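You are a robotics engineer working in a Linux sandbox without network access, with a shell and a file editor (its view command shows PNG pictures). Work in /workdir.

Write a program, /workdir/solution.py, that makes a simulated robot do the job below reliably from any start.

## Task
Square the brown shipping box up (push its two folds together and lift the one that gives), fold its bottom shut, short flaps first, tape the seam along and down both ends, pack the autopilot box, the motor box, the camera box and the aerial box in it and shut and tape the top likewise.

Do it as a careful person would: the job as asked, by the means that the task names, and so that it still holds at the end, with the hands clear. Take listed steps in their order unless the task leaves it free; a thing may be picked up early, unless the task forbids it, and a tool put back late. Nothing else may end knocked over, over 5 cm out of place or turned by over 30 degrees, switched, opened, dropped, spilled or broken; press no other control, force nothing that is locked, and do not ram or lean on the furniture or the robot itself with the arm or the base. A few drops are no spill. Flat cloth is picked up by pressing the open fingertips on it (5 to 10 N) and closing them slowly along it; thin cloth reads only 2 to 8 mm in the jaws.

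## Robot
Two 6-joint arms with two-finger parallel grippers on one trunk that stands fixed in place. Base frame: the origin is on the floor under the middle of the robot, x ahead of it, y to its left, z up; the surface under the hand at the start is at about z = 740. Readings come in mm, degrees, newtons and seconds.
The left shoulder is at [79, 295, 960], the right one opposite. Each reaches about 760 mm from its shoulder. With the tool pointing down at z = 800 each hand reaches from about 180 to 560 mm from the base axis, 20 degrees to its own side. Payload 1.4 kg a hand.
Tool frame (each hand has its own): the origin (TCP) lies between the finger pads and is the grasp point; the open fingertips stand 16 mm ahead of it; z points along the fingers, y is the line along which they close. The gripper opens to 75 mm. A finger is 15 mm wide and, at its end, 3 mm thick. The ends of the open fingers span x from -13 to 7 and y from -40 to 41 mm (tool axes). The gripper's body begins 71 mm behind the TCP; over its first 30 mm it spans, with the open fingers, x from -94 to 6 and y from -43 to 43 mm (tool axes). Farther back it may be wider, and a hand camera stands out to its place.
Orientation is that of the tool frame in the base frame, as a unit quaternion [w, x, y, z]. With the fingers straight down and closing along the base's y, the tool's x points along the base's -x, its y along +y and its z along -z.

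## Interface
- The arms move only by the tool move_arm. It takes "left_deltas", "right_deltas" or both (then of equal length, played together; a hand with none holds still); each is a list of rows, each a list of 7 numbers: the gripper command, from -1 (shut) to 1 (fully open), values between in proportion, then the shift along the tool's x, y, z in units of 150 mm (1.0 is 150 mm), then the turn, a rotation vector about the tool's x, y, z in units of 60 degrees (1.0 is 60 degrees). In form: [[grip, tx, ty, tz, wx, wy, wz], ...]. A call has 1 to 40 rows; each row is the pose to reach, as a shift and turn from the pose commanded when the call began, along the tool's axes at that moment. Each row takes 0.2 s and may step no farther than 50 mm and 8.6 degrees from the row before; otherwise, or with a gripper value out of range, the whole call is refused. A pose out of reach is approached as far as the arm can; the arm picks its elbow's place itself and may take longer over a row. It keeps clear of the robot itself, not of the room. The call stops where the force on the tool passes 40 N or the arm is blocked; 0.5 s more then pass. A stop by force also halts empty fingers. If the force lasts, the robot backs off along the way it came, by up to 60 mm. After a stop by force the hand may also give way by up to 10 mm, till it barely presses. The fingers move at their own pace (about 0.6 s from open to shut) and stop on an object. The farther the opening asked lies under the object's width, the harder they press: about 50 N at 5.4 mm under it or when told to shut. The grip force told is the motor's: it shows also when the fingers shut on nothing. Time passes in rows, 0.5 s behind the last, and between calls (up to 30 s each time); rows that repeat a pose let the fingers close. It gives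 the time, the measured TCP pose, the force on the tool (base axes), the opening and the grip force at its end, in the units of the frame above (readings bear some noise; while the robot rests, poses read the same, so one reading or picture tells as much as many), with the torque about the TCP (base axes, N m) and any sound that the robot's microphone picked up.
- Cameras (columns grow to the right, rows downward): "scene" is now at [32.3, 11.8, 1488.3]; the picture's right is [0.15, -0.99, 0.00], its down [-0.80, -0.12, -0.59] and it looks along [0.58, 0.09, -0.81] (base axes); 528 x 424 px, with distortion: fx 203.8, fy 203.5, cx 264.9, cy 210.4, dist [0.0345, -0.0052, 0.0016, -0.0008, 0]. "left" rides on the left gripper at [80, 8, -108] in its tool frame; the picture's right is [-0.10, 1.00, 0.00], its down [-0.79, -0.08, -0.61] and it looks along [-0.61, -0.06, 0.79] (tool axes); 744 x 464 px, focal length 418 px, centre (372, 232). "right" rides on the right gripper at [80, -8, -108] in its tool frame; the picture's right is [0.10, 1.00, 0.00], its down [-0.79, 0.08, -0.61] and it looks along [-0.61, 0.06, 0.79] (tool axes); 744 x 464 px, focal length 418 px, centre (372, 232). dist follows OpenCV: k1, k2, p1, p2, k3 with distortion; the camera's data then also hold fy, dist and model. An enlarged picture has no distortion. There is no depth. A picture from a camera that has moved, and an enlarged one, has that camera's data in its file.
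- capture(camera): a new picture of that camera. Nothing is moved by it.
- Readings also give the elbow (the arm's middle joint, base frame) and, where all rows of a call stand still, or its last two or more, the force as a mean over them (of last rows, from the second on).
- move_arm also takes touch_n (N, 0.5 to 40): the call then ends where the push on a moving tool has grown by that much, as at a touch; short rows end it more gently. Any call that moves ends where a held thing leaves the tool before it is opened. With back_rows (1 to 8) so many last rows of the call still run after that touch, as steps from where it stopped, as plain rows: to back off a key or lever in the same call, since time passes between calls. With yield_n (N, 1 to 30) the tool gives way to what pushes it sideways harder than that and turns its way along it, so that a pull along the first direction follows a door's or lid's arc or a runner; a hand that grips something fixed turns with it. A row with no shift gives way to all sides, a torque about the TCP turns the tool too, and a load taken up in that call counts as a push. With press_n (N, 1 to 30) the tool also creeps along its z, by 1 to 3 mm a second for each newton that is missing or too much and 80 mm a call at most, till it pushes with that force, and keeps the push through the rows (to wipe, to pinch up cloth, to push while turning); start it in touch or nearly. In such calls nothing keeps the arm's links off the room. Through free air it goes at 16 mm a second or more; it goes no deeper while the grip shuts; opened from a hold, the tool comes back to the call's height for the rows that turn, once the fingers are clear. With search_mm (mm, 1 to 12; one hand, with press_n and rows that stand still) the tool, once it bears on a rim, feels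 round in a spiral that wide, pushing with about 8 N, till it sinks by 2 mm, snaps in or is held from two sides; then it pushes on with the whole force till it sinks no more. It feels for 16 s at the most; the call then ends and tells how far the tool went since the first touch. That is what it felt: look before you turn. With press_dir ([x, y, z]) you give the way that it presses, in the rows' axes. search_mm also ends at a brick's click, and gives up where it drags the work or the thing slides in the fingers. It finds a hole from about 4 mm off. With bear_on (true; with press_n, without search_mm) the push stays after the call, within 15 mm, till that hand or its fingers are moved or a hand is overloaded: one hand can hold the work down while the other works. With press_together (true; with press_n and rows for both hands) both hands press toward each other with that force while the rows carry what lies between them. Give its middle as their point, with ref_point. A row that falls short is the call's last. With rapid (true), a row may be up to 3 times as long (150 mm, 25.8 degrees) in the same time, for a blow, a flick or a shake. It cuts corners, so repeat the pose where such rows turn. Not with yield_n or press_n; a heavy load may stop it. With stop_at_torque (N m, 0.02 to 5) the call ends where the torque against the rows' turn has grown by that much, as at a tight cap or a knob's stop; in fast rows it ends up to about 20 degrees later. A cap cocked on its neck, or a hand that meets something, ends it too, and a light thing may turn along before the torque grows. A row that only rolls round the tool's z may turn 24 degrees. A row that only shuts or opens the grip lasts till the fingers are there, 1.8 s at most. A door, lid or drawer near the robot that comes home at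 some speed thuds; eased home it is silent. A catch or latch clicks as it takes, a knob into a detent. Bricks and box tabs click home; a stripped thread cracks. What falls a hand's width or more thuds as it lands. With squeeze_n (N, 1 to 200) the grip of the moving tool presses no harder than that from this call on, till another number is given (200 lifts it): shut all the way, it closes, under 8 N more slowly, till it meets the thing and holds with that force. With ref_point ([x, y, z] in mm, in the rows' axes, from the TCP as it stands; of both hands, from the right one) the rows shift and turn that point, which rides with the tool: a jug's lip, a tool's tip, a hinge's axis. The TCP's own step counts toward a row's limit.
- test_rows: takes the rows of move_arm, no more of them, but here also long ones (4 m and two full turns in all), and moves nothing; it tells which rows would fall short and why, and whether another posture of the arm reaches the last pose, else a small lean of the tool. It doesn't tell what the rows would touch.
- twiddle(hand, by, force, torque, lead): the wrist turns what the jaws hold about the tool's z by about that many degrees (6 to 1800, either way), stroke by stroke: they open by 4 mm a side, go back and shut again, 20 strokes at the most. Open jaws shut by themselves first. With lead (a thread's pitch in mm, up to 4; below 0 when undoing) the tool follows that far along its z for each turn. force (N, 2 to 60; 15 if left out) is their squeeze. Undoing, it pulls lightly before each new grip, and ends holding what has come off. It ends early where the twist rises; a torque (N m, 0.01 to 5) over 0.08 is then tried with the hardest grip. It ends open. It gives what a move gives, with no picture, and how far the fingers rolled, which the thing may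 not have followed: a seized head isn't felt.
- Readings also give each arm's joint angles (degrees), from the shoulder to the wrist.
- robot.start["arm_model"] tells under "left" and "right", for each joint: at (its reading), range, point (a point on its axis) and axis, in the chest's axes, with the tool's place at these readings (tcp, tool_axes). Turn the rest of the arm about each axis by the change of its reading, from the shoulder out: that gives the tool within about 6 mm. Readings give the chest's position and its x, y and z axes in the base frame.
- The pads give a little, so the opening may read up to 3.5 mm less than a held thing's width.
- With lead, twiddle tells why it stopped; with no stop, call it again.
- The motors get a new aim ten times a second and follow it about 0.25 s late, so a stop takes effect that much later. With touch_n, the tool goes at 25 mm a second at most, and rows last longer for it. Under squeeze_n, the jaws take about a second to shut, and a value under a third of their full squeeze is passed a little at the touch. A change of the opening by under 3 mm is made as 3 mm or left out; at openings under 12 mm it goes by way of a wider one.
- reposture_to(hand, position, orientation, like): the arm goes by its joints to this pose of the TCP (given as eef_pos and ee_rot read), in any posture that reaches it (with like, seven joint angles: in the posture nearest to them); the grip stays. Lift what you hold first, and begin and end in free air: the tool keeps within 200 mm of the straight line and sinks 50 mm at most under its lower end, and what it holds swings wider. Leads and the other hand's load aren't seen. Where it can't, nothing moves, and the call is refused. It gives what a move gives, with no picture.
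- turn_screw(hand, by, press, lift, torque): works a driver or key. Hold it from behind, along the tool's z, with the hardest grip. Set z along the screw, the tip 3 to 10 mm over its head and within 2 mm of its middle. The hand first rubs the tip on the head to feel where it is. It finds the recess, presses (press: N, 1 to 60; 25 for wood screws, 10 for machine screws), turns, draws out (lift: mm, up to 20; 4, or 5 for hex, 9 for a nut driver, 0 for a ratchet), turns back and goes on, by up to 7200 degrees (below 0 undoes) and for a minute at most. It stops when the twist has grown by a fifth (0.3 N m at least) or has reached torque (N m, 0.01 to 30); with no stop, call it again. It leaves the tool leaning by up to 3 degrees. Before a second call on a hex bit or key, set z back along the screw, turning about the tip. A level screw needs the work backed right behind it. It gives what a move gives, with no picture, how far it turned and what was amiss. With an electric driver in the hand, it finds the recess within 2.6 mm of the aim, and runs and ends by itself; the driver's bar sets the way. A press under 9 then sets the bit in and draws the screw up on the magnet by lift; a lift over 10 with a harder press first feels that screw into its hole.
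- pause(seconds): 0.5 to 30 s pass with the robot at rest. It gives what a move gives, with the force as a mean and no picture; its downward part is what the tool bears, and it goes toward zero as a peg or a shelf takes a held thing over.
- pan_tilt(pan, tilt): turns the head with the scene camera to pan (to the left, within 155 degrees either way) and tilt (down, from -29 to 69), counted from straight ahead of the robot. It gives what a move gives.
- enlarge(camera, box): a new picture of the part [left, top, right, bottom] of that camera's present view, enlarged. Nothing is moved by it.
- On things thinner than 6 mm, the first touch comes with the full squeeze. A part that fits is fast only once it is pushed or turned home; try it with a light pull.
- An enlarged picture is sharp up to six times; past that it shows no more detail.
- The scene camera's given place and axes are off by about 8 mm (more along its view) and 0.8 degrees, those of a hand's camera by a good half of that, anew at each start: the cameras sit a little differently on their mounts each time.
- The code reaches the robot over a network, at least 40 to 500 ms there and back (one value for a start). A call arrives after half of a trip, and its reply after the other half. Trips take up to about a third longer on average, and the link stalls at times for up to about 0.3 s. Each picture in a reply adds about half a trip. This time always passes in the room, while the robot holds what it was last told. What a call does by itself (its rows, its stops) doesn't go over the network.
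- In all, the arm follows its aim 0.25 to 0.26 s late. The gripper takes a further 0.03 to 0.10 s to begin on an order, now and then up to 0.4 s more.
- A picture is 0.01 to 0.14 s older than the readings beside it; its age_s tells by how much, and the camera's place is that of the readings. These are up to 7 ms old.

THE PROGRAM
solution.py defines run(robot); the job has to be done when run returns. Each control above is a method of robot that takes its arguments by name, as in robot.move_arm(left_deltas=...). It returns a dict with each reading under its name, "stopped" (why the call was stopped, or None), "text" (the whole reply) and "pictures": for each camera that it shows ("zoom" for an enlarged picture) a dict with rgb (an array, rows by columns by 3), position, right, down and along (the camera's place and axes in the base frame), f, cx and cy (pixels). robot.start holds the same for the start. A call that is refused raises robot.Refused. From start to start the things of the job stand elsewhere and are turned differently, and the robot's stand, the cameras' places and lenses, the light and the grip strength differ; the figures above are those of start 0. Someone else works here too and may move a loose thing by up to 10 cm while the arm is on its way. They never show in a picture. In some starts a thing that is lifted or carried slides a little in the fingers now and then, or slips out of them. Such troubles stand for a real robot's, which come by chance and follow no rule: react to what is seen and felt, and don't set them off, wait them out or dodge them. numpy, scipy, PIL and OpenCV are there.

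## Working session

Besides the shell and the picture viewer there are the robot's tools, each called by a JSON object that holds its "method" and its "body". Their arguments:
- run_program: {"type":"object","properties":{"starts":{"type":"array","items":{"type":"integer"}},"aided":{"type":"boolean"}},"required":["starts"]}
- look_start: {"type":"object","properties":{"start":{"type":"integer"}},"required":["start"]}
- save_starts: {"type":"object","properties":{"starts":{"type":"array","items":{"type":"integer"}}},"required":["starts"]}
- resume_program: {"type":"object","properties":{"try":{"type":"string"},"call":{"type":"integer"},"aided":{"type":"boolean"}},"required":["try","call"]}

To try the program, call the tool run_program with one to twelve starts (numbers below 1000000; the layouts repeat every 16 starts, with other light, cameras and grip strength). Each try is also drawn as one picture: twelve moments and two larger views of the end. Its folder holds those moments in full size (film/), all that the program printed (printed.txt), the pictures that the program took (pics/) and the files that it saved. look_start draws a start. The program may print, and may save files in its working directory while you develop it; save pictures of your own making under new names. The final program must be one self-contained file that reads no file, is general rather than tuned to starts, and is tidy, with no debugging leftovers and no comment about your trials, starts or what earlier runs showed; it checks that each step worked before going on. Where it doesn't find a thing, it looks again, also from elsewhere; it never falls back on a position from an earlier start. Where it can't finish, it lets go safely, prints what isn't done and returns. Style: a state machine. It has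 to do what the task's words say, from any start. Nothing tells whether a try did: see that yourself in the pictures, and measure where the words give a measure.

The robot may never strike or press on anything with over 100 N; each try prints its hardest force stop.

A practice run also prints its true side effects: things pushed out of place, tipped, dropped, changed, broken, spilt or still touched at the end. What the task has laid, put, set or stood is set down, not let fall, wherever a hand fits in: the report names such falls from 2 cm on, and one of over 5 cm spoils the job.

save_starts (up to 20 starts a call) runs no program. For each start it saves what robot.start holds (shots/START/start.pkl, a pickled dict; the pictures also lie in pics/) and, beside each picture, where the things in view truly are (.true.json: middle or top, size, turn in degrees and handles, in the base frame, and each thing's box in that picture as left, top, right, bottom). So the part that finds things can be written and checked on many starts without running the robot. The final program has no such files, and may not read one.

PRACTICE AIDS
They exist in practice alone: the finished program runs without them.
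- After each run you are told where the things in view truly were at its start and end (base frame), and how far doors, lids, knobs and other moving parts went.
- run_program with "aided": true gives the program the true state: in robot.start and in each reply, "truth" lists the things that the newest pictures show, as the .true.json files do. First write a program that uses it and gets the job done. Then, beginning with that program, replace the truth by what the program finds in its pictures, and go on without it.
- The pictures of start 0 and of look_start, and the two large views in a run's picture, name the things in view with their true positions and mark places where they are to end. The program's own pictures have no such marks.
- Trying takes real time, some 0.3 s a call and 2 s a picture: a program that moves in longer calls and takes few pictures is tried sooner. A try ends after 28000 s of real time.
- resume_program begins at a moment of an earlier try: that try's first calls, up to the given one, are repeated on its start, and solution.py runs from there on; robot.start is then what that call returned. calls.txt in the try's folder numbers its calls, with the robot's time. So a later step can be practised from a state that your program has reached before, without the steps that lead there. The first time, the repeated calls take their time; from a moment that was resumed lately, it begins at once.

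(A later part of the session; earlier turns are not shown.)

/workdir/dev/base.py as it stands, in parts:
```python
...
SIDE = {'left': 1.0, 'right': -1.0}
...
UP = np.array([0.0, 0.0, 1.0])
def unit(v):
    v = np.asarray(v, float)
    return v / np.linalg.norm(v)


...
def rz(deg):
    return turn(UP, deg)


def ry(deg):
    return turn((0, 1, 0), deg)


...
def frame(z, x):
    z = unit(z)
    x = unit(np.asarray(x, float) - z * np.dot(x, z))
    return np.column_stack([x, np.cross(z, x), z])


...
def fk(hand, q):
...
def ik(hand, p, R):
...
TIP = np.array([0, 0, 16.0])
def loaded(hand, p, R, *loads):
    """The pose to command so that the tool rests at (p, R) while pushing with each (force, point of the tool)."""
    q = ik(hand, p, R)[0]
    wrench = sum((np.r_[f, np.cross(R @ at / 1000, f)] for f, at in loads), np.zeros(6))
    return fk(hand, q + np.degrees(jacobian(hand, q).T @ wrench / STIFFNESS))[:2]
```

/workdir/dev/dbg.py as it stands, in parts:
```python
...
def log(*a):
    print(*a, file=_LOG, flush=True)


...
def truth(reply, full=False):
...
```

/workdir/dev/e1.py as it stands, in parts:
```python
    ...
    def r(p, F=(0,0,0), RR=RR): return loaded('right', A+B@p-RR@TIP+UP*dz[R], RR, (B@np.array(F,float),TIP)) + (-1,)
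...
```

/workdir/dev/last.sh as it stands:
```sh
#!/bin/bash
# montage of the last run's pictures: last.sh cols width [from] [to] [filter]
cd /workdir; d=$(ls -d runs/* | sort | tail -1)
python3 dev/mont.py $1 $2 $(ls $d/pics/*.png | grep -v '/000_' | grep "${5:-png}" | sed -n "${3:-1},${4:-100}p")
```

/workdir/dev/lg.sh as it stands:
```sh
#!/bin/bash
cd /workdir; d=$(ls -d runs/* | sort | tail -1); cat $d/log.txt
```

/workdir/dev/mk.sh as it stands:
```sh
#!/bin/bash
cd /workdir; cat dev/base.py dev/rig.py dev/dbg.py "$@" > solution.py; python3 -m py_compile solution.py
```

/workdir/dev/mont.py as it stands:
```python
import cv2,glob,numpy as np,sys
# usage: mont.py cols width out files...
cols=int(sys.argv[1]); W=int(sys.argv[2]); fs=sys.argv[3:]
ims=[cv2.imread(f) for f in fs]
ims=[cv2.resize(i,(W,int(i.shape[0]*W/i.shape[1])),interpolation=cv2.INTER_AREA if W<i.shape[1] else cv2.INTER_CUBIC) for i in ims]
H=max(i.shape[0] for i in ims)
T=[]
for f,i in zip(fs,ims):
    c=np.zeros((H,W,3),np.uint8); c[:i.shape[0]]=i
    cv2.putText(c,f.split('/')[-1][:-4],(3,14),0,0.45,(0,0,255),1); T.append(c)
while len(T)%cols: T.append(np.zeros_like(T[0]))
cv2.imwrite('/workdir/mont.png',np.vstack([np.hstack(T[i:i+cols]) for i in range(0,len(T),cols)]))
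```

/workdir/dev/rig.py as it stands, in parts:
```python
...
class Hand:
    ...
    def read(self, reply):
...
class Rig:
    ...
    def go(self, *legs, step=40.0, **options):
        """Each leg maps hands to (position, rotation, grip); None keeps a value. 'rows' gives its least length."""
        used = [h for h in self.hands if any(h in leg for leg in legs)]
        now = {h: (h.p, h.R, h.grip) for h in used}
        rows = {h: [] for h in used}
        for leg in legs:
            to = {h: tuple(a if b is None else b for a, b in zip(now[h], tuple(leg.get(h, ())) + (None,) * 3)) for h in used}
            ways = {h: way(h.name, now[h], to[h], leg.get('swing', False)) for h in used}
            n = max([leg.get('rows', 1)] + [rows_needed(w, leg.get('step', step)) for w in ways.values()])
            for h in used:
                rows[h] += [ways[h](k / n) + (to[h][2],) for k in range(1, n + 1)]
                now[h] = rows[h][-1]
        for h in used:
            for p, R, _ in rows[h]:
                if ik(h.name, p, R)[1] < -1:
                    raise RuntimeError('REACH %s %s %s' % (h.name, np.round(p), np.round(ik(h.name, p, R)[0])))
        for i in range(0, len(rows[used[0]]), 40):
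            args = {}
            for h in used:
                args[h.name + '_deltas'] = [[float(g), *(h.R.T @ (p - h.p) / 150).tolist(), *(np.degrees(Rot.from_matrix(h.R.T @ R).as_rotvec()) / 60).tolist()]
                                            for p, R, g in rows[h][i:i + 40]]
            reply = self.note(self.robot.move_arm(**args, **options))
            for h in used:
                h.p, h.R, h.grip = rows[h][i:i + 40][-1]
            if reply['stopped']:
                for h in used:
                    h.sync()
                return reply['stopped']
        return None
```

```bash
cd /workdir && dev/lg.sh | cut -c1-250 ; dev/last.sh 4 400 1 12 
```

```text
   B[433.0, -64.0, 742.0] y-90.0 t0; back wall=178.0 left wall=2.0 
dragged t=6.4 | L [431 -43 804] e[ -2  4 -11] dq[-0 1 0 -0 0 -0] F[ 4 -2 -2] w0 | R [ 431 -312 812] e[-2 2 -4] dq[ 0 1 -0 0 -0 0] F[ 0 0 -1] w0
   B[433.0, -122.0, 742.0] y-90.0 t0; back wall=178.0 left wall=2.0 
open t=14.3 | L [426  4 758] e[ 0 67 -26] dq[-4 -0 1 11 10 -3] F[ 3 15 5] w0 | R [ 425 -361 776] e[ 9 -74 -6] dq[-4 0 -1 -3 15 -4] F[ 2 -16 -0] w0
   B[435.0, -104.0, 748.0] y-90.0 t3; back wall=178.0 left wall=2.0 
90 t=18.2 | L [430 26 757] e[ 0 24 -1] dq[-2 -1 0 4 3 -2] F[0 7 5] w0 | R [ 447 -312 897] e[ 17 -96  9] dq[-6 -1 -1 -1 18 -6] F[ 1 -22  6] w0
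   B[444.0, -77.0, 784.0] y-87.0 t22; back wall=178.0 left wall=2.0 
rest t=23.0 | L [428 29 868] e[-1 3 -8] dq[-0 1 0 0 1 -0] F[ 0 -1 -2] w0 | R [ 429 -357 818] e[0 1 6] dq[ 0 -1 0 0 -0 0] F[0 1 1] w0
   B[439.0, -96.0, 742.0] y-90.0 t0; back wall=178.0 left wall=2.0 
pin t=26.0 | L [272 -7 839] e[-15 25 126] dq[ 1 -31 16  3  2  1] F[-0 3 0] w0 | R [ 429 -357 818] e[-0 1 5] dq[ 0 -1 0 0 -0 0] F[-0 1 1] w0
   B[439.0, -96.0, 742.0] y-90.0 t0; back wall=178.0 left wall=2.0 
over t=30.9 | L [272 -7 838] e[-15 26 125] dq[ 1 -31 16  3  2  1] F[-0 0 1] w0 | R [ 426 -141 871] e[-3 -2 2] dq[-0 -1 1 0 -0 -1] F[-3 -1 -0] w0
   B[439.0, -96.0, 742.0] y-90.0 t0; back wall=178.0 left wall=2.0 
rest t=35.2 | L [272 -7 838] e[-15 26 125] dq[ 1 -31 16  3  2  1] F[ 0 -0 1] w0 | R [ 430 -322 847] e[1 3 4] dq[ 0 -0 -0 0 -0 0] F[-0 0 -0] w0
   B[439.0, -96.0, 742.0] y-90.0 t0; back wall=178.0 left wall=2.0 
over t=40.1 | L [272 -7 838] e[-15 26 125] dq[ 1 -31 16  3  2  1] F[0 0 0] w0 | R [ 427 -108 841] e[-2 -1 2] dq[-0 -0 0 1 -1 -1] F[-4 -1 -0] w0
   B[439.0, -96.0, 742.0] y-90.0 t0; back wall=178.0 left wall=2.0 
rest t=45.2 | L [272 -7 838] e[-15 26 125] dq[ 1 -31 16  3  2  1] F[0 1 2] w0 | R [ 430 -322 847] e[1 3 4] dq[ 0 -1 -0 0 -0 0] F[1 0 2] w0
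   B[439.0, -96.0, 742.0] y-90.0 t0; back wall=178.0 left wall=2.0 
over t=50.7 | L [272 -7 838] e[-15 26 124] dq[ 1 -31 16  3  2  1] F[-0 0 0] w0 | R [426 -88 803] e[-2 -2 4] dq[-0 -1 0 1 -0 -1] F[-3 -1 1] w0
   B[439.0, -96.0, 742.0] y-90.0 t0; back wall=178.0 left wall=2.0 
rest t=56.6 | L [272 -7 838] e[-15 26 124] dq[ 1 -31 16  3  2  1] F[-1 1 0] w0 | R [ 430 -321 848] e[1 4 5] dq[ 0 -1 -0 1 -0 1] F[0 1 2] w0
   B[439.0, -96.0, 742.0] y-90.0 t0; back wall=178.0 left wall=2.0 
```

View /workdir/mont.png

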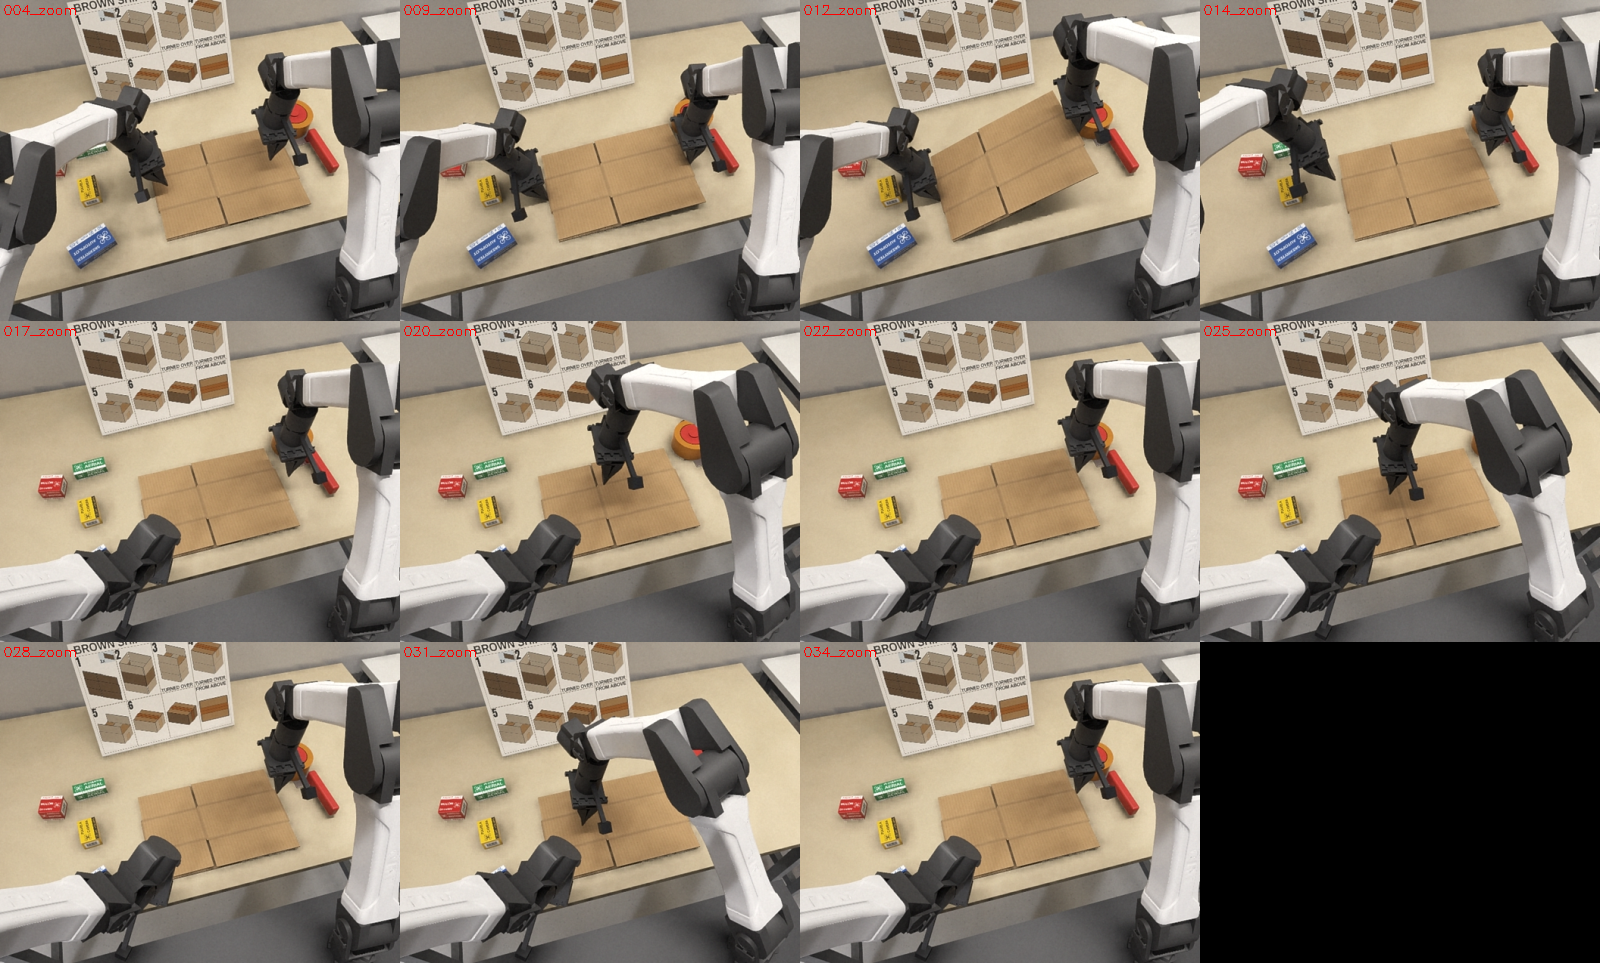

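```bash
cd /workdir && cat runs/015_start5/log.txt | cut -c1-150; cat > dev/e3.py <<'E'

def run(robot):
    import time
    rig = Rig(robot); L, R = rig.hands
    D=frame([0,0,-1],[-1,0,0])
    def test(h,p,Rr):
        row=[1.0,*(h.R.T@(np.array(p,float)-h.p)/150).tolist(),*(np.degrees(Rot.from_matrix(h.R.T@Rr).as_rotvec())/60).tolist()]
        return robot.test_rows(**{h.name+'_deltas':[row]})
    RP = rz(-35)@ry(-40)@D
    for p in ([320,-80,755],[350,-80,755],[400,-80,755]):
        t=time.time(); r=test(L,p,RP); log(p, time.time()-t, {k:v for k,v in r.items()})
E
dev/mk.sh dev/e3.py
```

```text
   B[365.0, -161.0, 742.0] y-78.0 t0; back wall=178.0 left wall=2.0 
40 -3 2 dz [-3.5 -0.6] L [-22.8  -6.4   0.6] R [355.8  -4.    1.1] [2.0, 10.1] None
   rest 2.0
20 -3 2 dz [-1.8 -0.7] L [-19.1  -7.9   1. ] R [360.9  -4.4   1. ] [2.0, 6.7] None
   rest 2.0
30 -3 2 dz [-3.1 -0.9] L [-20.4  -8.9   0.9] R [358.8  -5.2   1.3] [2.0, 10.3] None
   rest 2.0
50 -3 2 dz [-5.5 -1.1] L [-20.8  -8.2   0.7] R [355.3  -5.1   1.1] [2.0, 10.2] None
   rest 2.0
40 -15 2 dz [-4.3 -0.2] L [-23.   -7.5   0.7] R [355.6  -4.5   1.1] [2.0, 9.7] None
   rest 2.0
40 10 2 dz [-4.6 -1.6] L [-17.6  -1.1   0.7] R [356.   -6.9   1.5] [2.0, 2.0, 2.0, 11.8] None
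   rest 2.0
40 10 8 dz [-4.5  7.9] L [-4.4 -1.1  0.8] R [363.8   4.8  31.9] [2.0, 30.4] None
   rest 17.6
   pressed 49.6
40 25 8 dz [38.3 36. ] L [32.5  0.7 35. ] R [324.1  -7.6  59.5] [12.4] None
   rest 12.4
   pressed 12.4
40 25 11 dz [39.3 38.5] L [38.3  3.5 41.3] R [330.8  -6.7  63.4] [12.4] None
   rest 12.4
   pressed 12.4
10 -3 2 dz [34.4 40.9] L [49.6  5.3 41.3] R [326.4  -7.3  48.5] [12.4] None
   rest 12.4
   pressed 12.4
```

{"method": "run_program", "body": {"starts": [1], "aided": true}}

```text
start 1: the program ran to its end; ended at 0 s after 3 calls; force stops 0; side effects: none; picture: runs/026_start1/film.png
truly, at the start (base frame, mm): autopilot box middle [307.0, 15.0, 755.0], turned -75.0 degrees; brown shipping box inside top [377.0, -313.0, 818.0], turned -1.0 degrees; motor box middle [243.0, -93.0, 760.0], turned -96.0 degrees; camera box middle [407.0, 35.0, 757.0], turned 126.0 degrees; aerial box middle [556.0, 53.0, 755.0], turned -120.0 degrees; brown shipping box left wall middle [343.0, -268.0, 748.0], turned to 2.0 degrees (shut 90.0, open 0.0); brown shipping box left bottom flap middle [341.0, -353.0, 748.0], turned to 0.0 degrees (shut 90.0, open 0.0); brown shipping box left top flap middle [344.0, -183.0, 748.0], turned to 0.0 degrees (shut 90.0, open 0.0); brown shipping box front bottom flap middle [376.0, -357.0, 742.0], turned to 0.0 degrees (shut 90.0, open 0.0); brown shipping box front top flap middle [379.0, -179.0, 742.0], turned to 0.0 degrees (shut 90.0, open 0.0); brown shipping box back wall middle [528.0, -270.0, 751.0], turned to 178.0 degrees (shut 90.0, open 0.0); brown shipping box back bottom flap middle [526.0, -359.0, 751.0], turned to 0.0 degrees (shut 90.0, open 0.0); brown shipping box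 back top flap middle [529.0, -182.0, 751.0], turned to 0.0 degrees (shut 90.0, open 0.0); red tape gun middle [420.0, -653.0, 769.0], turned -20.0 degrees
truly, at the end (base frame, mm): autopilot box middle [307.0, 15.0, 755.0], turned -75.0 degrees; brown shipping box inside top [377.0, -313.0, 818.0], turned -1.0 degrees; motor box middle [243.0, -93.0, 760.0], turned -96.0 degrees; camera box middle [407.0, 35.0, 757.0], turned 126.0 degrees; aerial box middle [556.0, 53.0, 755.0], turned -120.0 degrees; brown shipping box left wall middle [343.0, -268.0, 748.0], turned to 2.0 degrees (shut 90.0, open 0.0); brown shipping box left bottom flap middle [341.0, -353.0, 748.0], turned to 0.0 degrees (shut 90.0, open 0.0); brown shipping box left top flap middle [344.0, -183.0, 748.0], turned to 0.0 degrees (shut 90.0, open 0.0); brown shipping box front bottom flap middle [376.0, -357.0, 742.0], turned to 0.0 degrees (shut 90.0, open 0.0); brown shipping box front top flap middle [379.0, -179.0, 742.0], turned to 0.0 degrees (shut 90.0, open 0.0); brown shipping box back wall middle [528.0, -270.0, 751.0], turned to 178.0 degrees (shut 90.0, open 0.0); brown shipping box back bottom flap middle [526.0, -359.0, 751.0], turned to 0.0 degrees (shut 90.0, open 0.0); brown shipping box back top flap middle [529.0, -182.0, 751.0], turned to 0.0 degrees (shut 90.0, open 0.0); red tape gun middle [420.0, -653.0, 769.0], turned -20.0 degrees
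truly, parts that move: brown shipping box left wall turns from 90 (shut) to 0 (open) degrees: 2 at the start, 2 to 2 on the way, 2 at the end; brown shipping box left bottom flap turns from 90 (shut) to 0 (open) degrees: 0 at the start, 0 to 0 on the way, 0 at the end; brown shipping box left top flap turns from 90 (shut) to 0 (open) degrees: 0 at the start, 0 to 0 on the way, 0 at the end; brown shipping box front bottom flap turns from 90 (shut) to 0 (open) degrees: 0 at the start, 0 to 0 on the way, 0 at the end; brown shipping box front top flap turns from 90 (shut) to 0 (open) degrees: 0 at the start, 0 to 0 on the way, 0 at the end; brown shipping box back wall turns from 90 (shut) to 0 (open) degrees: 178 at the start, 178 to 178 on the way, 178 at the end; brown shipping box back bottom flap turns from 90 (shut) to 0 (open) degrees: 0 at the start, 0 to 0 on the way, 0 at the end; brown shipping box back top flap turns from 90 (shut) to 0 (open) degrees: 0 at the start, 0 to 0 on the way, 0 at the end
```

```bash
cd /workdir && dev/lg.sh | cut -c1-900
```

```text
[320, -80, 755] 0.15035343170166016 {'stopped': None, 'text': 'every row is in reach', 'every row is in reach': '', 'truth': [{'name': 'autopilot box', 'centre': [307.0, 15.0, 755.0], 'size': [95.0, 54.0, 30.0], 'yaw': -75.0, 'tilt': 0, 'foot_top_z': [740.0, 770.0]}, {'name': 'brown shipping box inside', 'top': [377.0, -313.0, 818.0], 'size': [208.0, 138.0], 'yaw': -1.0}, {'name': 'motor box', 'centre': [243.0, -93.0, 760.0], 'size': [55.0, 50.0, 40.0], 'yaw': -96.0, 'tilt': 0, 'foot_top_z': [740.0, 780.0]}, {'name': 'camera box', 'centre': [407.0, 35.0, 757.0], 'size': [65.0, 45.0, 35.0], 'yaw': 126.0, 'tilt': 0, 'foot_top_z': [740.0, 775.0]}, {'name': 'aerial box', 'centre': [556.0, 53.0, 755.0], 'size':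 [85.0, 36.0, 30.0], 'yaw': -120.0, 'tilt': 0, 'foot_top_z': [740.0, 770.0]}, {'name': 'brown shipping box left wall', 'centre': [343.0, -268.0, 748.0], 'moves': 'turns', 'axis': [-0.02
[350, -80, 755] 0.09045863151550293 {'stopped': None, 'text': 'every row is in reach', 'every row is in reach': '', 'truth': [{'name': 'autopilot box', 'centre': [307.0, 15.0, 755.0], 'size': [95.0, 54.0, 30.0], 'yaw': -75.0, 'tilt': 0, 'foot_top_z': [740.0, 770.0]}, {'name': 'brown shipping box inside', 'top': [377.0, -313.0, 818.0], 'size': [208.0, 138.0], 'yaw': -1.0}, {'name': 'motor box', 'centre': [243.0, -93.0, 760.0], 'size': [55.0, 50.0, 40.0], 'yaw': -96.0, 'tilt': 0, 'foot_top_z': [740.0, 780.0]}, {'name': 'camera box', 'centre': [407.0, 35.0, 757.0], 'size': [65.0, 45.0, 35.0], 'yaw': 126.0, 'tilt': 0, 'foot_top_z': [740.0, 775.0]}, {'name': 'aerial box', 'centre': [556.0, 53.0, 755.0], 'size': [85.0, 36.0, 30.0], 'yaw': -120.0, 'tilt': 0, 'foot_top_z': [740.0, 770.0]}, {'name': 'brown shipping box left wall', 'centre': [343.0, -268.0, 748.0], 'moves': 'turns', 'axis': [-0.02
[400, -80, 755] 0.10210728645324707 {'stopped': None, 'text': 'every row is in reach', 'every row is in reach': '', 'truth': [{'name': 'autopilot box', 'centre': [307.0, 15.0, 755.0], 'size': [95.0, 54.0, 30.0], 'yaw': -75.0, 'tilt': 0, 'foot_top_z': [740.0, 770.0]}, {'name': 'brown shipping box inside', 'top': [377.0, -313.0, 818.0], 'size': [208.0, 138.0], 'yaw': -1.0}, {'name': 'motor box', 'centre': [243.0, -93.0, 760.0], 'size': [55.0, 50.0, 40.0], 'yaw': -96.0, 'tilt': 0, 'foot_top_z': [740.0, 780.0]}, {'name': 'camera box', 'centre': [407.0, 35.0, 757.0], 'size': [65.0, 45.0, 35.0], 'yaw': 126.0, 'tilt': 0, 'foot_top_z': [740.0, 775.0]}, {'name': 'aerial box', 'centre': [556.0, 53.0, 755.0], 'size':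 [85.0, 36.0, 30.0], 'yaw': -120.0, 'tilt': 0, 'foot_top_z': [740.0, 770.0]}, {'name': 'brown shipping box left wall', 'centre': [343.0, -268.0, 748.0], 'moves': 'turns', 'axis': [-0.02
```

```bash
cd /workdir && cat > dev/e3.py <<'E'

def run(robot):
    rig = Rig(robot); L, R = rig.hands
    D=frame([0,0,-1],[-1,0,0])
    def test(h,p,Rr):
        row=[1.0,*(h.R.T@(np.array(p,float)-h.p)/150).tolist(),*(np.degrees(Rot.from_matrix(h.R.T@Rr).as_rotvec())/60).tolist()]
        return robot.test_rows(**{h.name+'_deltas':[row]})['text']
    for name,RP in (('down',D),('f40',rz(-35)@ry(-40)@D),('f40s',ry(-40)@D),('f70',rz(-35)@ry(-70)@D),('f40r',rz(-35)@ry(-40)@D@rz(90)),('side',rz(-80)@ry(-50)@D)):
        for y in (100,-50):
            for z in (720,760,800,850,900):
                lo,hi=150,430; txt=''
                if 'every row' not in test(L,[hi,y,z],RP):
                    hi=360
                    if 'every row' not in test(L,[hi,y,z],RP): log(name,y,z,'none'); continue
                while hi-lo>6:
                    m=(lo+hi)/2; t=test(L,[m,y,z],RP)
                    if 'every row' in t: hi=m
                    else: lo=m; txt=t
                q,mg=ik('left',np.array([hi,y,z]),RP); _,_,(sh,el,w4,w5)=fk('left',q)
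                print(json.dumps(dict(q=q.tolist(),txt=txt)),file=_JS,flush=True)
                log(name,y,z,round(hi),'m',round(mg),'w4',np.round(w4),'w5',np.round(w5),'cam',np.round(np.array([hi,y,z])+RP@[80,8,-108]),txt[:90])
E
dev/mk.sh dev/e3.py
```

```text
(no output)
```

{"method": "run_program", "body": {"starts": [10], "aided": true}}

```text
start 10: the program ran to its end; ended at 35 s after 399 calls; force stops 0; side effects: none; picture: runs/027_start10/film.png
truly, at the start (base frame, mm): autopilot box middle [303.0, 138.0, 755.0], turned -158.0 degrees; brown shipping box inside top [340.0, -159.0, 818.0], turned -5.0 degrees; motor box middle [379.0, 233.0, 760.0], turned -9.0 degrees; camera box middle [422.0, 124.0, 757.0], turned -176.0 degrees; aerial box middle [539.0, 126.0, 755.0], turned 7.0 degrees; brown shipping box left bottom flap middle [301.0, -196.0, 748.0], turned to 0.0 degrees (shut 90.0, open 0.0); brown shipping box left wall middle [309.0, -111.0, 748.0], turned to 2.0 degrees (shut 90.0, open 0.0); brown shipping box front bottom flap middle [336.0, -203.0, 742.0], turned to 0.0 degrees (shut 90.0, open 0.0); brown shipping box left top flap middle [317.0, -26.0, 748.0], turned to 0.0 degrees (shut 90.0, open 0.0); brown shipping box front top flap middle [352.0, -26.0, 742.0], turned to 0.0 degrees (shut 90.0, open 0.0); brown shipping box back bottom flap middle [485.0, -217.0, 751.0], turned to 0.0 degrees (shut 90.0, open 0.0); brown shipping box back wall middle [493.0, -128.0, 751.0], turned to 178.0 degrees (shut 90.0, open 0.0); brown shipping box back top flap middle [502.0, -40.0, 751.0], turned to 0.0 degrees (shut 90.0, open 0.0); red tape gun middle [414.0, -470.0, 769.0], turned -10.0 degrees
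truly, at the end (base frame, mm): autopilot box middle [303.0, 138.0, 755.0], turned -158.0 degrees; brown shipping box inside top [340.0, -159.0, 818.0], turned -5.0 degrees; motor box middle [379.0, 233.0, 760.0], turned -9.0 degrees; camera box middle [422.0, 124.0, 757.0], turned -176.0 degrees; aerial box middle [539.0, 126.0, 755.0], turned 7.0 degrees; brown shipping box left bottom flap middle [301.0, -196.0, 748.0], turned to 0.0 degrees (shut 90.0, open 0.0); brown shipping box left wall middle [309.0, -111.0, 748.0], turned to 2.0 degrees (shut 90.0, open 0.0); brown shipping box front bottom flap middle [336.0, -203.0, 742.0], turned to 0.0 degrees (shut 90.0, open 0.0); brown shipping box left top flap middle [317.0, -26.0, 748.0], turned to 0.0 degrees (shut 90.0, open 0.0); brown shipping box front top flap middle [352.0, -26.0, 742.0], turned to 0.0 degrees (shut 90.0, open 0.0); brown shipping box back bottom flap middle [485.0, -217.0, 751.0], turned to 0.0 degrees (shut 90.0, open 0.0); brown shipping box back wall middle [493.0, -128.0, 751.0], turned to 178.0 degrees (shut 90.0, open 0.0); brown shipping box back top flap middle [502.0, -40.0, 751.0], turned to 0.0 degrees (shut 90.0, open 0.0); red tape gun middle [414.0, -470.0, 769.0], turned -10.0 degrees
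truly, parts that move: brown shipping box left bottom flap turns from 90 (shut) to 0 (open) degrees: 0 at the start, 0 to 0 on the way, 0 at the end; brown shipping box left wall turns from 90 (shut) to 0 (open) degrees: 2 at the start, 2 to 2 on the way, 2 at the end; brown shipping box front bottom flap turns from 90 (shut) to 0 (open) degrees: 0 at the start, 0 to 0 on the way, 0 at the end; brown shipping box left top flap turns from 90 (shut) to 0 (open) degrees: 0 at the start, 0 to 0 on the way, 0 at the end; brown shipping box front top flap turns from 90 (shut) to 0 (open) degrees: 0 at the start, 0 to 0 on the way, 0 at the end; brown shipping box back bottom flap turns from 90 (shut) to 0 (open) degrees: 0 at the start, 0 to 0 on the way, 0 at the end; brown shipping box back wall turns from 90 (shut) to 0 (open) degrees: 178 at the start, 178 to 178 on the way, 178 at the end; brown shipping box back top flap turns from 90 (shut) to 0 (open) degrees: 0 at the start, 0 to 0 on the way, 0 at the end
```

```bash
cd /workdir && dev/lg.sh | sed 's/\. / /g; s/\.\]/]/g; s/  */ /g' | cut -c1-135
```

```text
down 100 720 268 m 53 w4 [312 100 960] w5 [312 100 886] cam [188 108 828] left hand would fall short: row 1 (row 1: the arm would meet 
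down 100 760 172 m 36 w4 [ 216 100 1000] w5 [216 100 926] cam [ 92 108 868] left hand would fall short: row 1 (row 1: the arm would mee
down 100 800 172 m 38 w4 [ 216 100 1040] w5 [216 100 966] cam [ 92 108 908] left hand would fall short: row 1 (row 1: the arm would mee
down 100 850 172 m 44 w4 [ 216 100 1090] w5 [ 216 100 1016] cam [ 92 108 958] left hand would fall short: row 1 (row 1: the arm would m
down 100 900 154 m 31 w4 [ 198 100 1140] w5 [ 198 100 1066] cam [ 74 108 1008] 
down -50 720 268 m 50 w4 [312 -50 960] w5 [312 -50 886] cam [188 -42 828] left hand would fall short: row 1 (row 1: the arm would meet 
down -50 760 173 m 52 w4 [ 217 -50 1000] w5 [217 -50 926] cam [ 93 -42 868] left hand would fall short: row 1 (row 1: the arm would mee
down -50 800 360 m 25 w4 [ 404 -50 1040] w5 [404 -50 966] cam [280 -42 908] left hand would fall short: row 1 (row 1: the arm would mee
down -50 850 340 m 19 w4 [ 384 -50 1090] w5 [ 384 -50 1016] cam [260 -42 958] left hand would fall short: row 1 (row 1: the arm would m
down -50 900 none
f40 100 720 294 m 20 w4 [199 174 933] w5 [234 142 876] cam [192 182 751] left hand would fall short: row 1 (row 1: the arm would meet t
f40 100 760 294 m 19 w4 [199 174 973] w5 [234 142 916] cam [192 182 791] left hand would fall short: row 1 (row 1: the arm would meet t
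f40 100 800 294 m 21 w4 [ 199 174 1013] w5 [234 142 956] cam [192 182 831] left hand would fall short: row 1 (row 1: the arm would meet
f40 100 850 229 m 18 w4 [ 143 180 1064] w5 [ 169 142 1006] cam [126 182 881] left hand would fall short: row 1 (row 1: the arm would me
f40 100 900 233 m 27 w4 [ 146 179 1114] w5 [ 173 142 1056] cam [131 182 931] left hand would fall short: row 1 (row 1: the arm would me
f40 -50 720 294 m 50 w4 [212 31 935] w5 [234 -8 876] cam [192 32 751] left hand would fall short: row 1 (row 1: the arm would meet the 
f40 -50 760 294 m 49 w4 [212 31 975] w5 [234 -8 916] cam [192 32 791] left hand would fall short: row 1 (row 1: the arm would meet the 
f40 -50 800 294 m 51 w4 [ 212 31 1015] w5 [234 -8 956] cam [192 32 831] left hand would fall short: row 1 (row 1: the arm would meet th
f40 -50 850 207 m 47 w4 [ 136 31 1068] w5 [ 147 -8 1006] cam [104 32 881] left hand would fall short: row 1 (row 1: the arm would meet 
f40 -50 900 154 m 52 w4 [ 90 28 1120] w5 [ 94 -8 1056] cam [ 52 32 931] 
f40s 100 720 316 m 31 w4 [218 127 940] w5 [243 100 876] cam [186 108 751] left hand would fall short: row 1 (row 1: the arm would meet 
f40s 100 760 325 m 32 w4 [226 127 980] w5 [252 100 916] cam [194 108 791] left hand would fall short: row 1 (row 1: the arm would meet 
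f40s 100 800 325 m 34 w4 [ 226 127 1020] w5 [252 100 956] cam [194 108 831] left hand would fall short: row 1 (row 1: the arm would mee
f40s 100 850 229 m 29 w4 [ 145 123 1075] w5 [ 156 100 1006] cam [ 98 108 881] left hand would fall short: row 1 (row 1: the arm would m
f40s 100 900 207 m 37 w4 [ 127 119 1127] w5 [ 134 100 1056] cam [ 76 108 931] left hand would fall short: row 1 (row 1: the arm would m
f40s -50 720 316 m 53 w4 [231 -26 945] w5 [243 -50 876] cam [186 -42 751] left hand would fall short: row 1 (row 1: the arm would meet 
f40s -50 760 360 m 55 w4 [270 -24 983] w5 [287 -50 916] cam [229 -42 791] left hand would fall short: row 1 (row 1: the arm would meet 
f40s -50 800 408 m 58 w4 [ 314 -23 1021] w5 [335 -50 956] cam [277 -42 831] left hand would fall short: row 1 (row 1: the arm would mee
f40s -50 850 none
f40s -50 900 none
f70 100 720 none
f70 100 760 408 m -2 w4 [231 213 884] w5 [292 181 858] cam [307 180 722] left hand would fall short: row 1 (row 1: joint 4 at its end (
f70 100 800 356 m -2 w4 [182 219 924] w5 [240 181 898] cam [255 180 762] left hand would fall short: row 1 (row 1: joint 4 at its end (
f70 100 850 303 m 0 w4 [137 228 974] w5 [187 181 948] cam [202 180 812] left hand would fall short: row 1 (row 1: the arm would meet th
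f70 100 900 294 m 4 w4 [ 130 230 1024] w5 [179 181 998] cam [193 180 862] left hand would fall short: row 1 (row 1: the arm would meet 
f70 -50 720 369 m 9 w4 [213 87 845] w5 [253 31 818] cam [268 30 682] left hand would fall short: row 1 (row 1: the arm would meet the r
f70 -50 760 356 m 14 w4 [202 88 885] w5 [240 31 858] cam [255 30 722] left hand would fall short: row 1 (row 1: the arm would meet the 
f70 -50 800 303 m 19 w4 [158 93 927] w5 [187 31 898] cam [202 30 762] left hand would fall short: row 1 (row 1: the arm would meet the 
f70 -50 850 303 m 29 w4 [158 93 977] w5 [187 31 948] cam [202 30 812] left hand would fall short: row 1 (row 1: the arm would meet the 
f70 -50 900 294 m 31 w4 [ 151 93 1027] w5 [179 31 998] cam [193 30 862] left hand would fall short: row 1 (row 1: the arm would meet th
f40r 100 720 316 m 19 w4 [174 161 905] w5 [203 125 847] cam [310 202 808] left hand would fall short: row 1 (row 1: the arm would meet 
f40r 100 760 290 m 14 w4 [152 163 946] w5 [177 125 887] cam [284 202 848] left hand would fall short: row 1 (row 1: the arm would meet 
f40r 100 800 294 m 15 w4 [155 163 986] w5 [182 125 927] cam [288 202 888] left hand would fall short: row 1 (row 1: the arm would meet 
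f40r 100 850 290 m 18 w4 [ 152 163 1036] w5 [177 125 977] cam [284 202 938] left hand would fall short: row 1 (row 1: the arm would mee
f40r 100 900 154 m 24 w4 [ 44 153 1096] w5 [ 42 125 1027] cam [148 202 988] 
f40r -50 720 316 m 51 w4 [186 15 908] w5 [203 -25 847] cam [310 52 808] left hand would fall short: row 1 (row 1: the arm would meet th
f40r -50 760 290 m 48 w4 [163 15 948] w5 [177 -25 887] cam [284 52 848] left hand would fall short: row 1 (row 1: the arm would meet th
f40r -50 800 294 m 48 w4 [167 15 988] w5 [182 -25 927] cam [288 52 888] left hand would fall short: row 1 (row 1: the arm would meet th
f40r -50 850 290 m 51 w4 [ 163 15 1038] w5 [177 -25 977] cam [284 52 938] left hand would fall short: row 1 (row 1: the arm would meet 
f40r -50 900 none
side 100 720 233 m 10 w4 [177 223 918] w5 [216 198 861] cam [218 234 728] left hand would fall short: row 1 (row 1: the arm would meet 
side 100 760 238 m 9 w4 [181 223 958] w5 [220 198 901] cam [222 234 768] left hand would fall short: row 1 (row 1: the arm would meet t
side 100 800 238 m 10 w4 [181 223 998] w5 [220 198 941] cam [222 234 808] left hand would fall short: row 1 (row 1: the arm would meet 
side 100 850 216 m 11 w4 [ 160 226 1047] w5 [198 198 991] cam [200 234 858] left hand would fall short: row 1 (row 1: the arm would mee
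side 100 900 154 m 13 w4 [ 105 241 1091] w5 [ 137 198 1041] cam [139 234 908] 
side -50 720 233 m 33 w4 [187 94 910] w5 [216 48 861] cam [218 84 728] left hand would fall short: row 1 (row 1: the arm would meet the
side -50 760 238 m 33 w4 [191 94 950] w5 [220 48 901] cam [222 84 768] left hand would fall short: row 1 (row 1: the arm would meet the
side -50 800 238 m 33 w4 [191 94 990] w5 [220 48 941] cam [222 84 808] left hand would fall short: row 1 (row 1: the arm would meet the
side -50 850 216 m 33 w4 [ 172 96 1040] w5 [198 48 991] cam [200 84 858] left hand would fall short: row 1 (row 1: the arm would meet t
side -50 900 154 m 33 w4 [ 121 102 1088] w5 [ 137 48 1041] cam [139 84 908] 
```

```bash
cd /workdir
python3 - <<'E'
s=open('/workdir/dev/rig.py').read()
s=s.replace('''                if ik(h.name, p, R)[1] < -1:
''','''                if ik(h.name, p, R)[1] < -1 or near_stand(h.name, p, R):
''')
s='''def near_stand(hand, p, R):
    """Whether the camera or the wrist would come too near the plate that carries the arms."""
    wrist = fk(hand, ik(hand, p, R)[0])[2][2:]
    parts = [(p + R @ [80, 8 * SIDE[hand], -108], 32), (wrist[0], 42), (wrist[1], 42)]
    return any(np.hypot(max(c[0] - 165, 0), max(c[2] - 835, 0)) < r for c, r in parts)


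'''+s
open('/workdir/dev/rig.py','w').write(s)
E
cat > dev/e3.py <<'E'

def run(robot):
    rig = Rig(robot); L, R = rig.hands
    robot.pan_tilt(pan=-15, tilt=62)
    def quiet():
        T = {t['name']: t for t in robot.enlarge(camera='scene', box=[145, 110, 385, 300])['truth']}
        for n in ('left wall', 'right wall'):
            if 'brown shipping box '+n in T: return T['brown shipping box '+n]['now'], T
        return 180-T['brown shipping box back wall']['now'], T
    T = truth(robot.start)
    B = rz(T['B']['yaw']); A = np.array(T['B']['centre'][:2]+[740.]) - B@[110,0,0]
    v=-4
    for tl, tr, lift in ((35,-3,14),(28,-3,14),(42,-3,14),(50,-3,14),(35,-3,5),(20,-3,14),(35,8,14)):
        RL = B@ry(-tl)@frame([0,0,-1],[0,-1,0]); RR = B@ry(tr)@frame([0,0,-1],[0,-1,0]); hr=2
        dz = {L:0, R:0}
        def l(p, F=(0,0,0), RL=RL): return loaded('left', A+B@p-RL@TIP+UP*dz[L], RL, (B@np.array(F,float),TIP)) + (-1,)
        def r(p, F=(0,0,0), RR=RR): return loaded('right', A+B@p-RR@TIP+UP*dz[R], RR, (B@np.array(F,float),TIP)) + (-1,)
        def tip(h): return (B.T@(h.pos+h.rot@TIP-A))-[0,0,dz[h]]
        rig.go({L: l([-10,v,50]), R: r([388,v,50])}, {L: l([-10,v,15]), R: r([388,v,15])}, {L: l([-10,v,-3],[0,0,-6]), R: r([388,v,-3],[0,0,-5]), 'step':8})
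        for h in (L,R): dz[h] = np.clip((h.pos+h.rot@TIP)[2]-740,-8,8)
        a = tip(L)[0]
        def leg(f, h):
            return {L: l([a,v,0],[.7*f,0,-6-0.3*f]), R: r([a+376,v,h], [-f,0,0]), 'step':12}
        rig.go({R: r([388,v,hr+4])}, {R: r([a+376,v,hr+2], [-2,0,0]), 'step':8}, leg(4,hr+1), leg(8,hr))
        s0 = tip(R); l0 = tip(L)
        out = ''
        for f in (12, 16, 20, 24, 28):
            st = rig.go(leg(f,hr+lift))
            th, T = quiet(); out += ' %d:%.1f(%.0f,%.0f|%.0f,%.0f)'%(f,th,*tip(L)[::2],*tip(R)[::2])
            if th > 4 or st: break
        log(tl,tr,lift, 'dz',np.array(list(dz.values())),'L',l0[::2],'R',s0[::2],out, st or '')
        if st: return
        rig.go(leg(6,hr+10), leg(3,hr), leg(0,hr), {R: r([392,v,hr]),'step':8}, {L: l([a-3,v,0])}, {L: l([a-8,v,50]), R: r([392,v,50])})
        th, T = quiet()
        t = T['brown shipping box back wall']['centre']; t2 = T['brown shipping box left wall']['centre']
        u = unit(np.array(t)-t2); B = rz(np.degrees(np.arctan2(u[1],u[0]))); A = np.array(t2[:2]+[740.])-B@[75,0,0]
        if th > 2.5:
            log('rest',th); return
E
dev/mk.sh dev/e3.py; for s in 3 5 0; do python3 dev/fake.py $s 2>&1 | tail -1; done
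```

```text
dry ok
dry ok
dry ok
```

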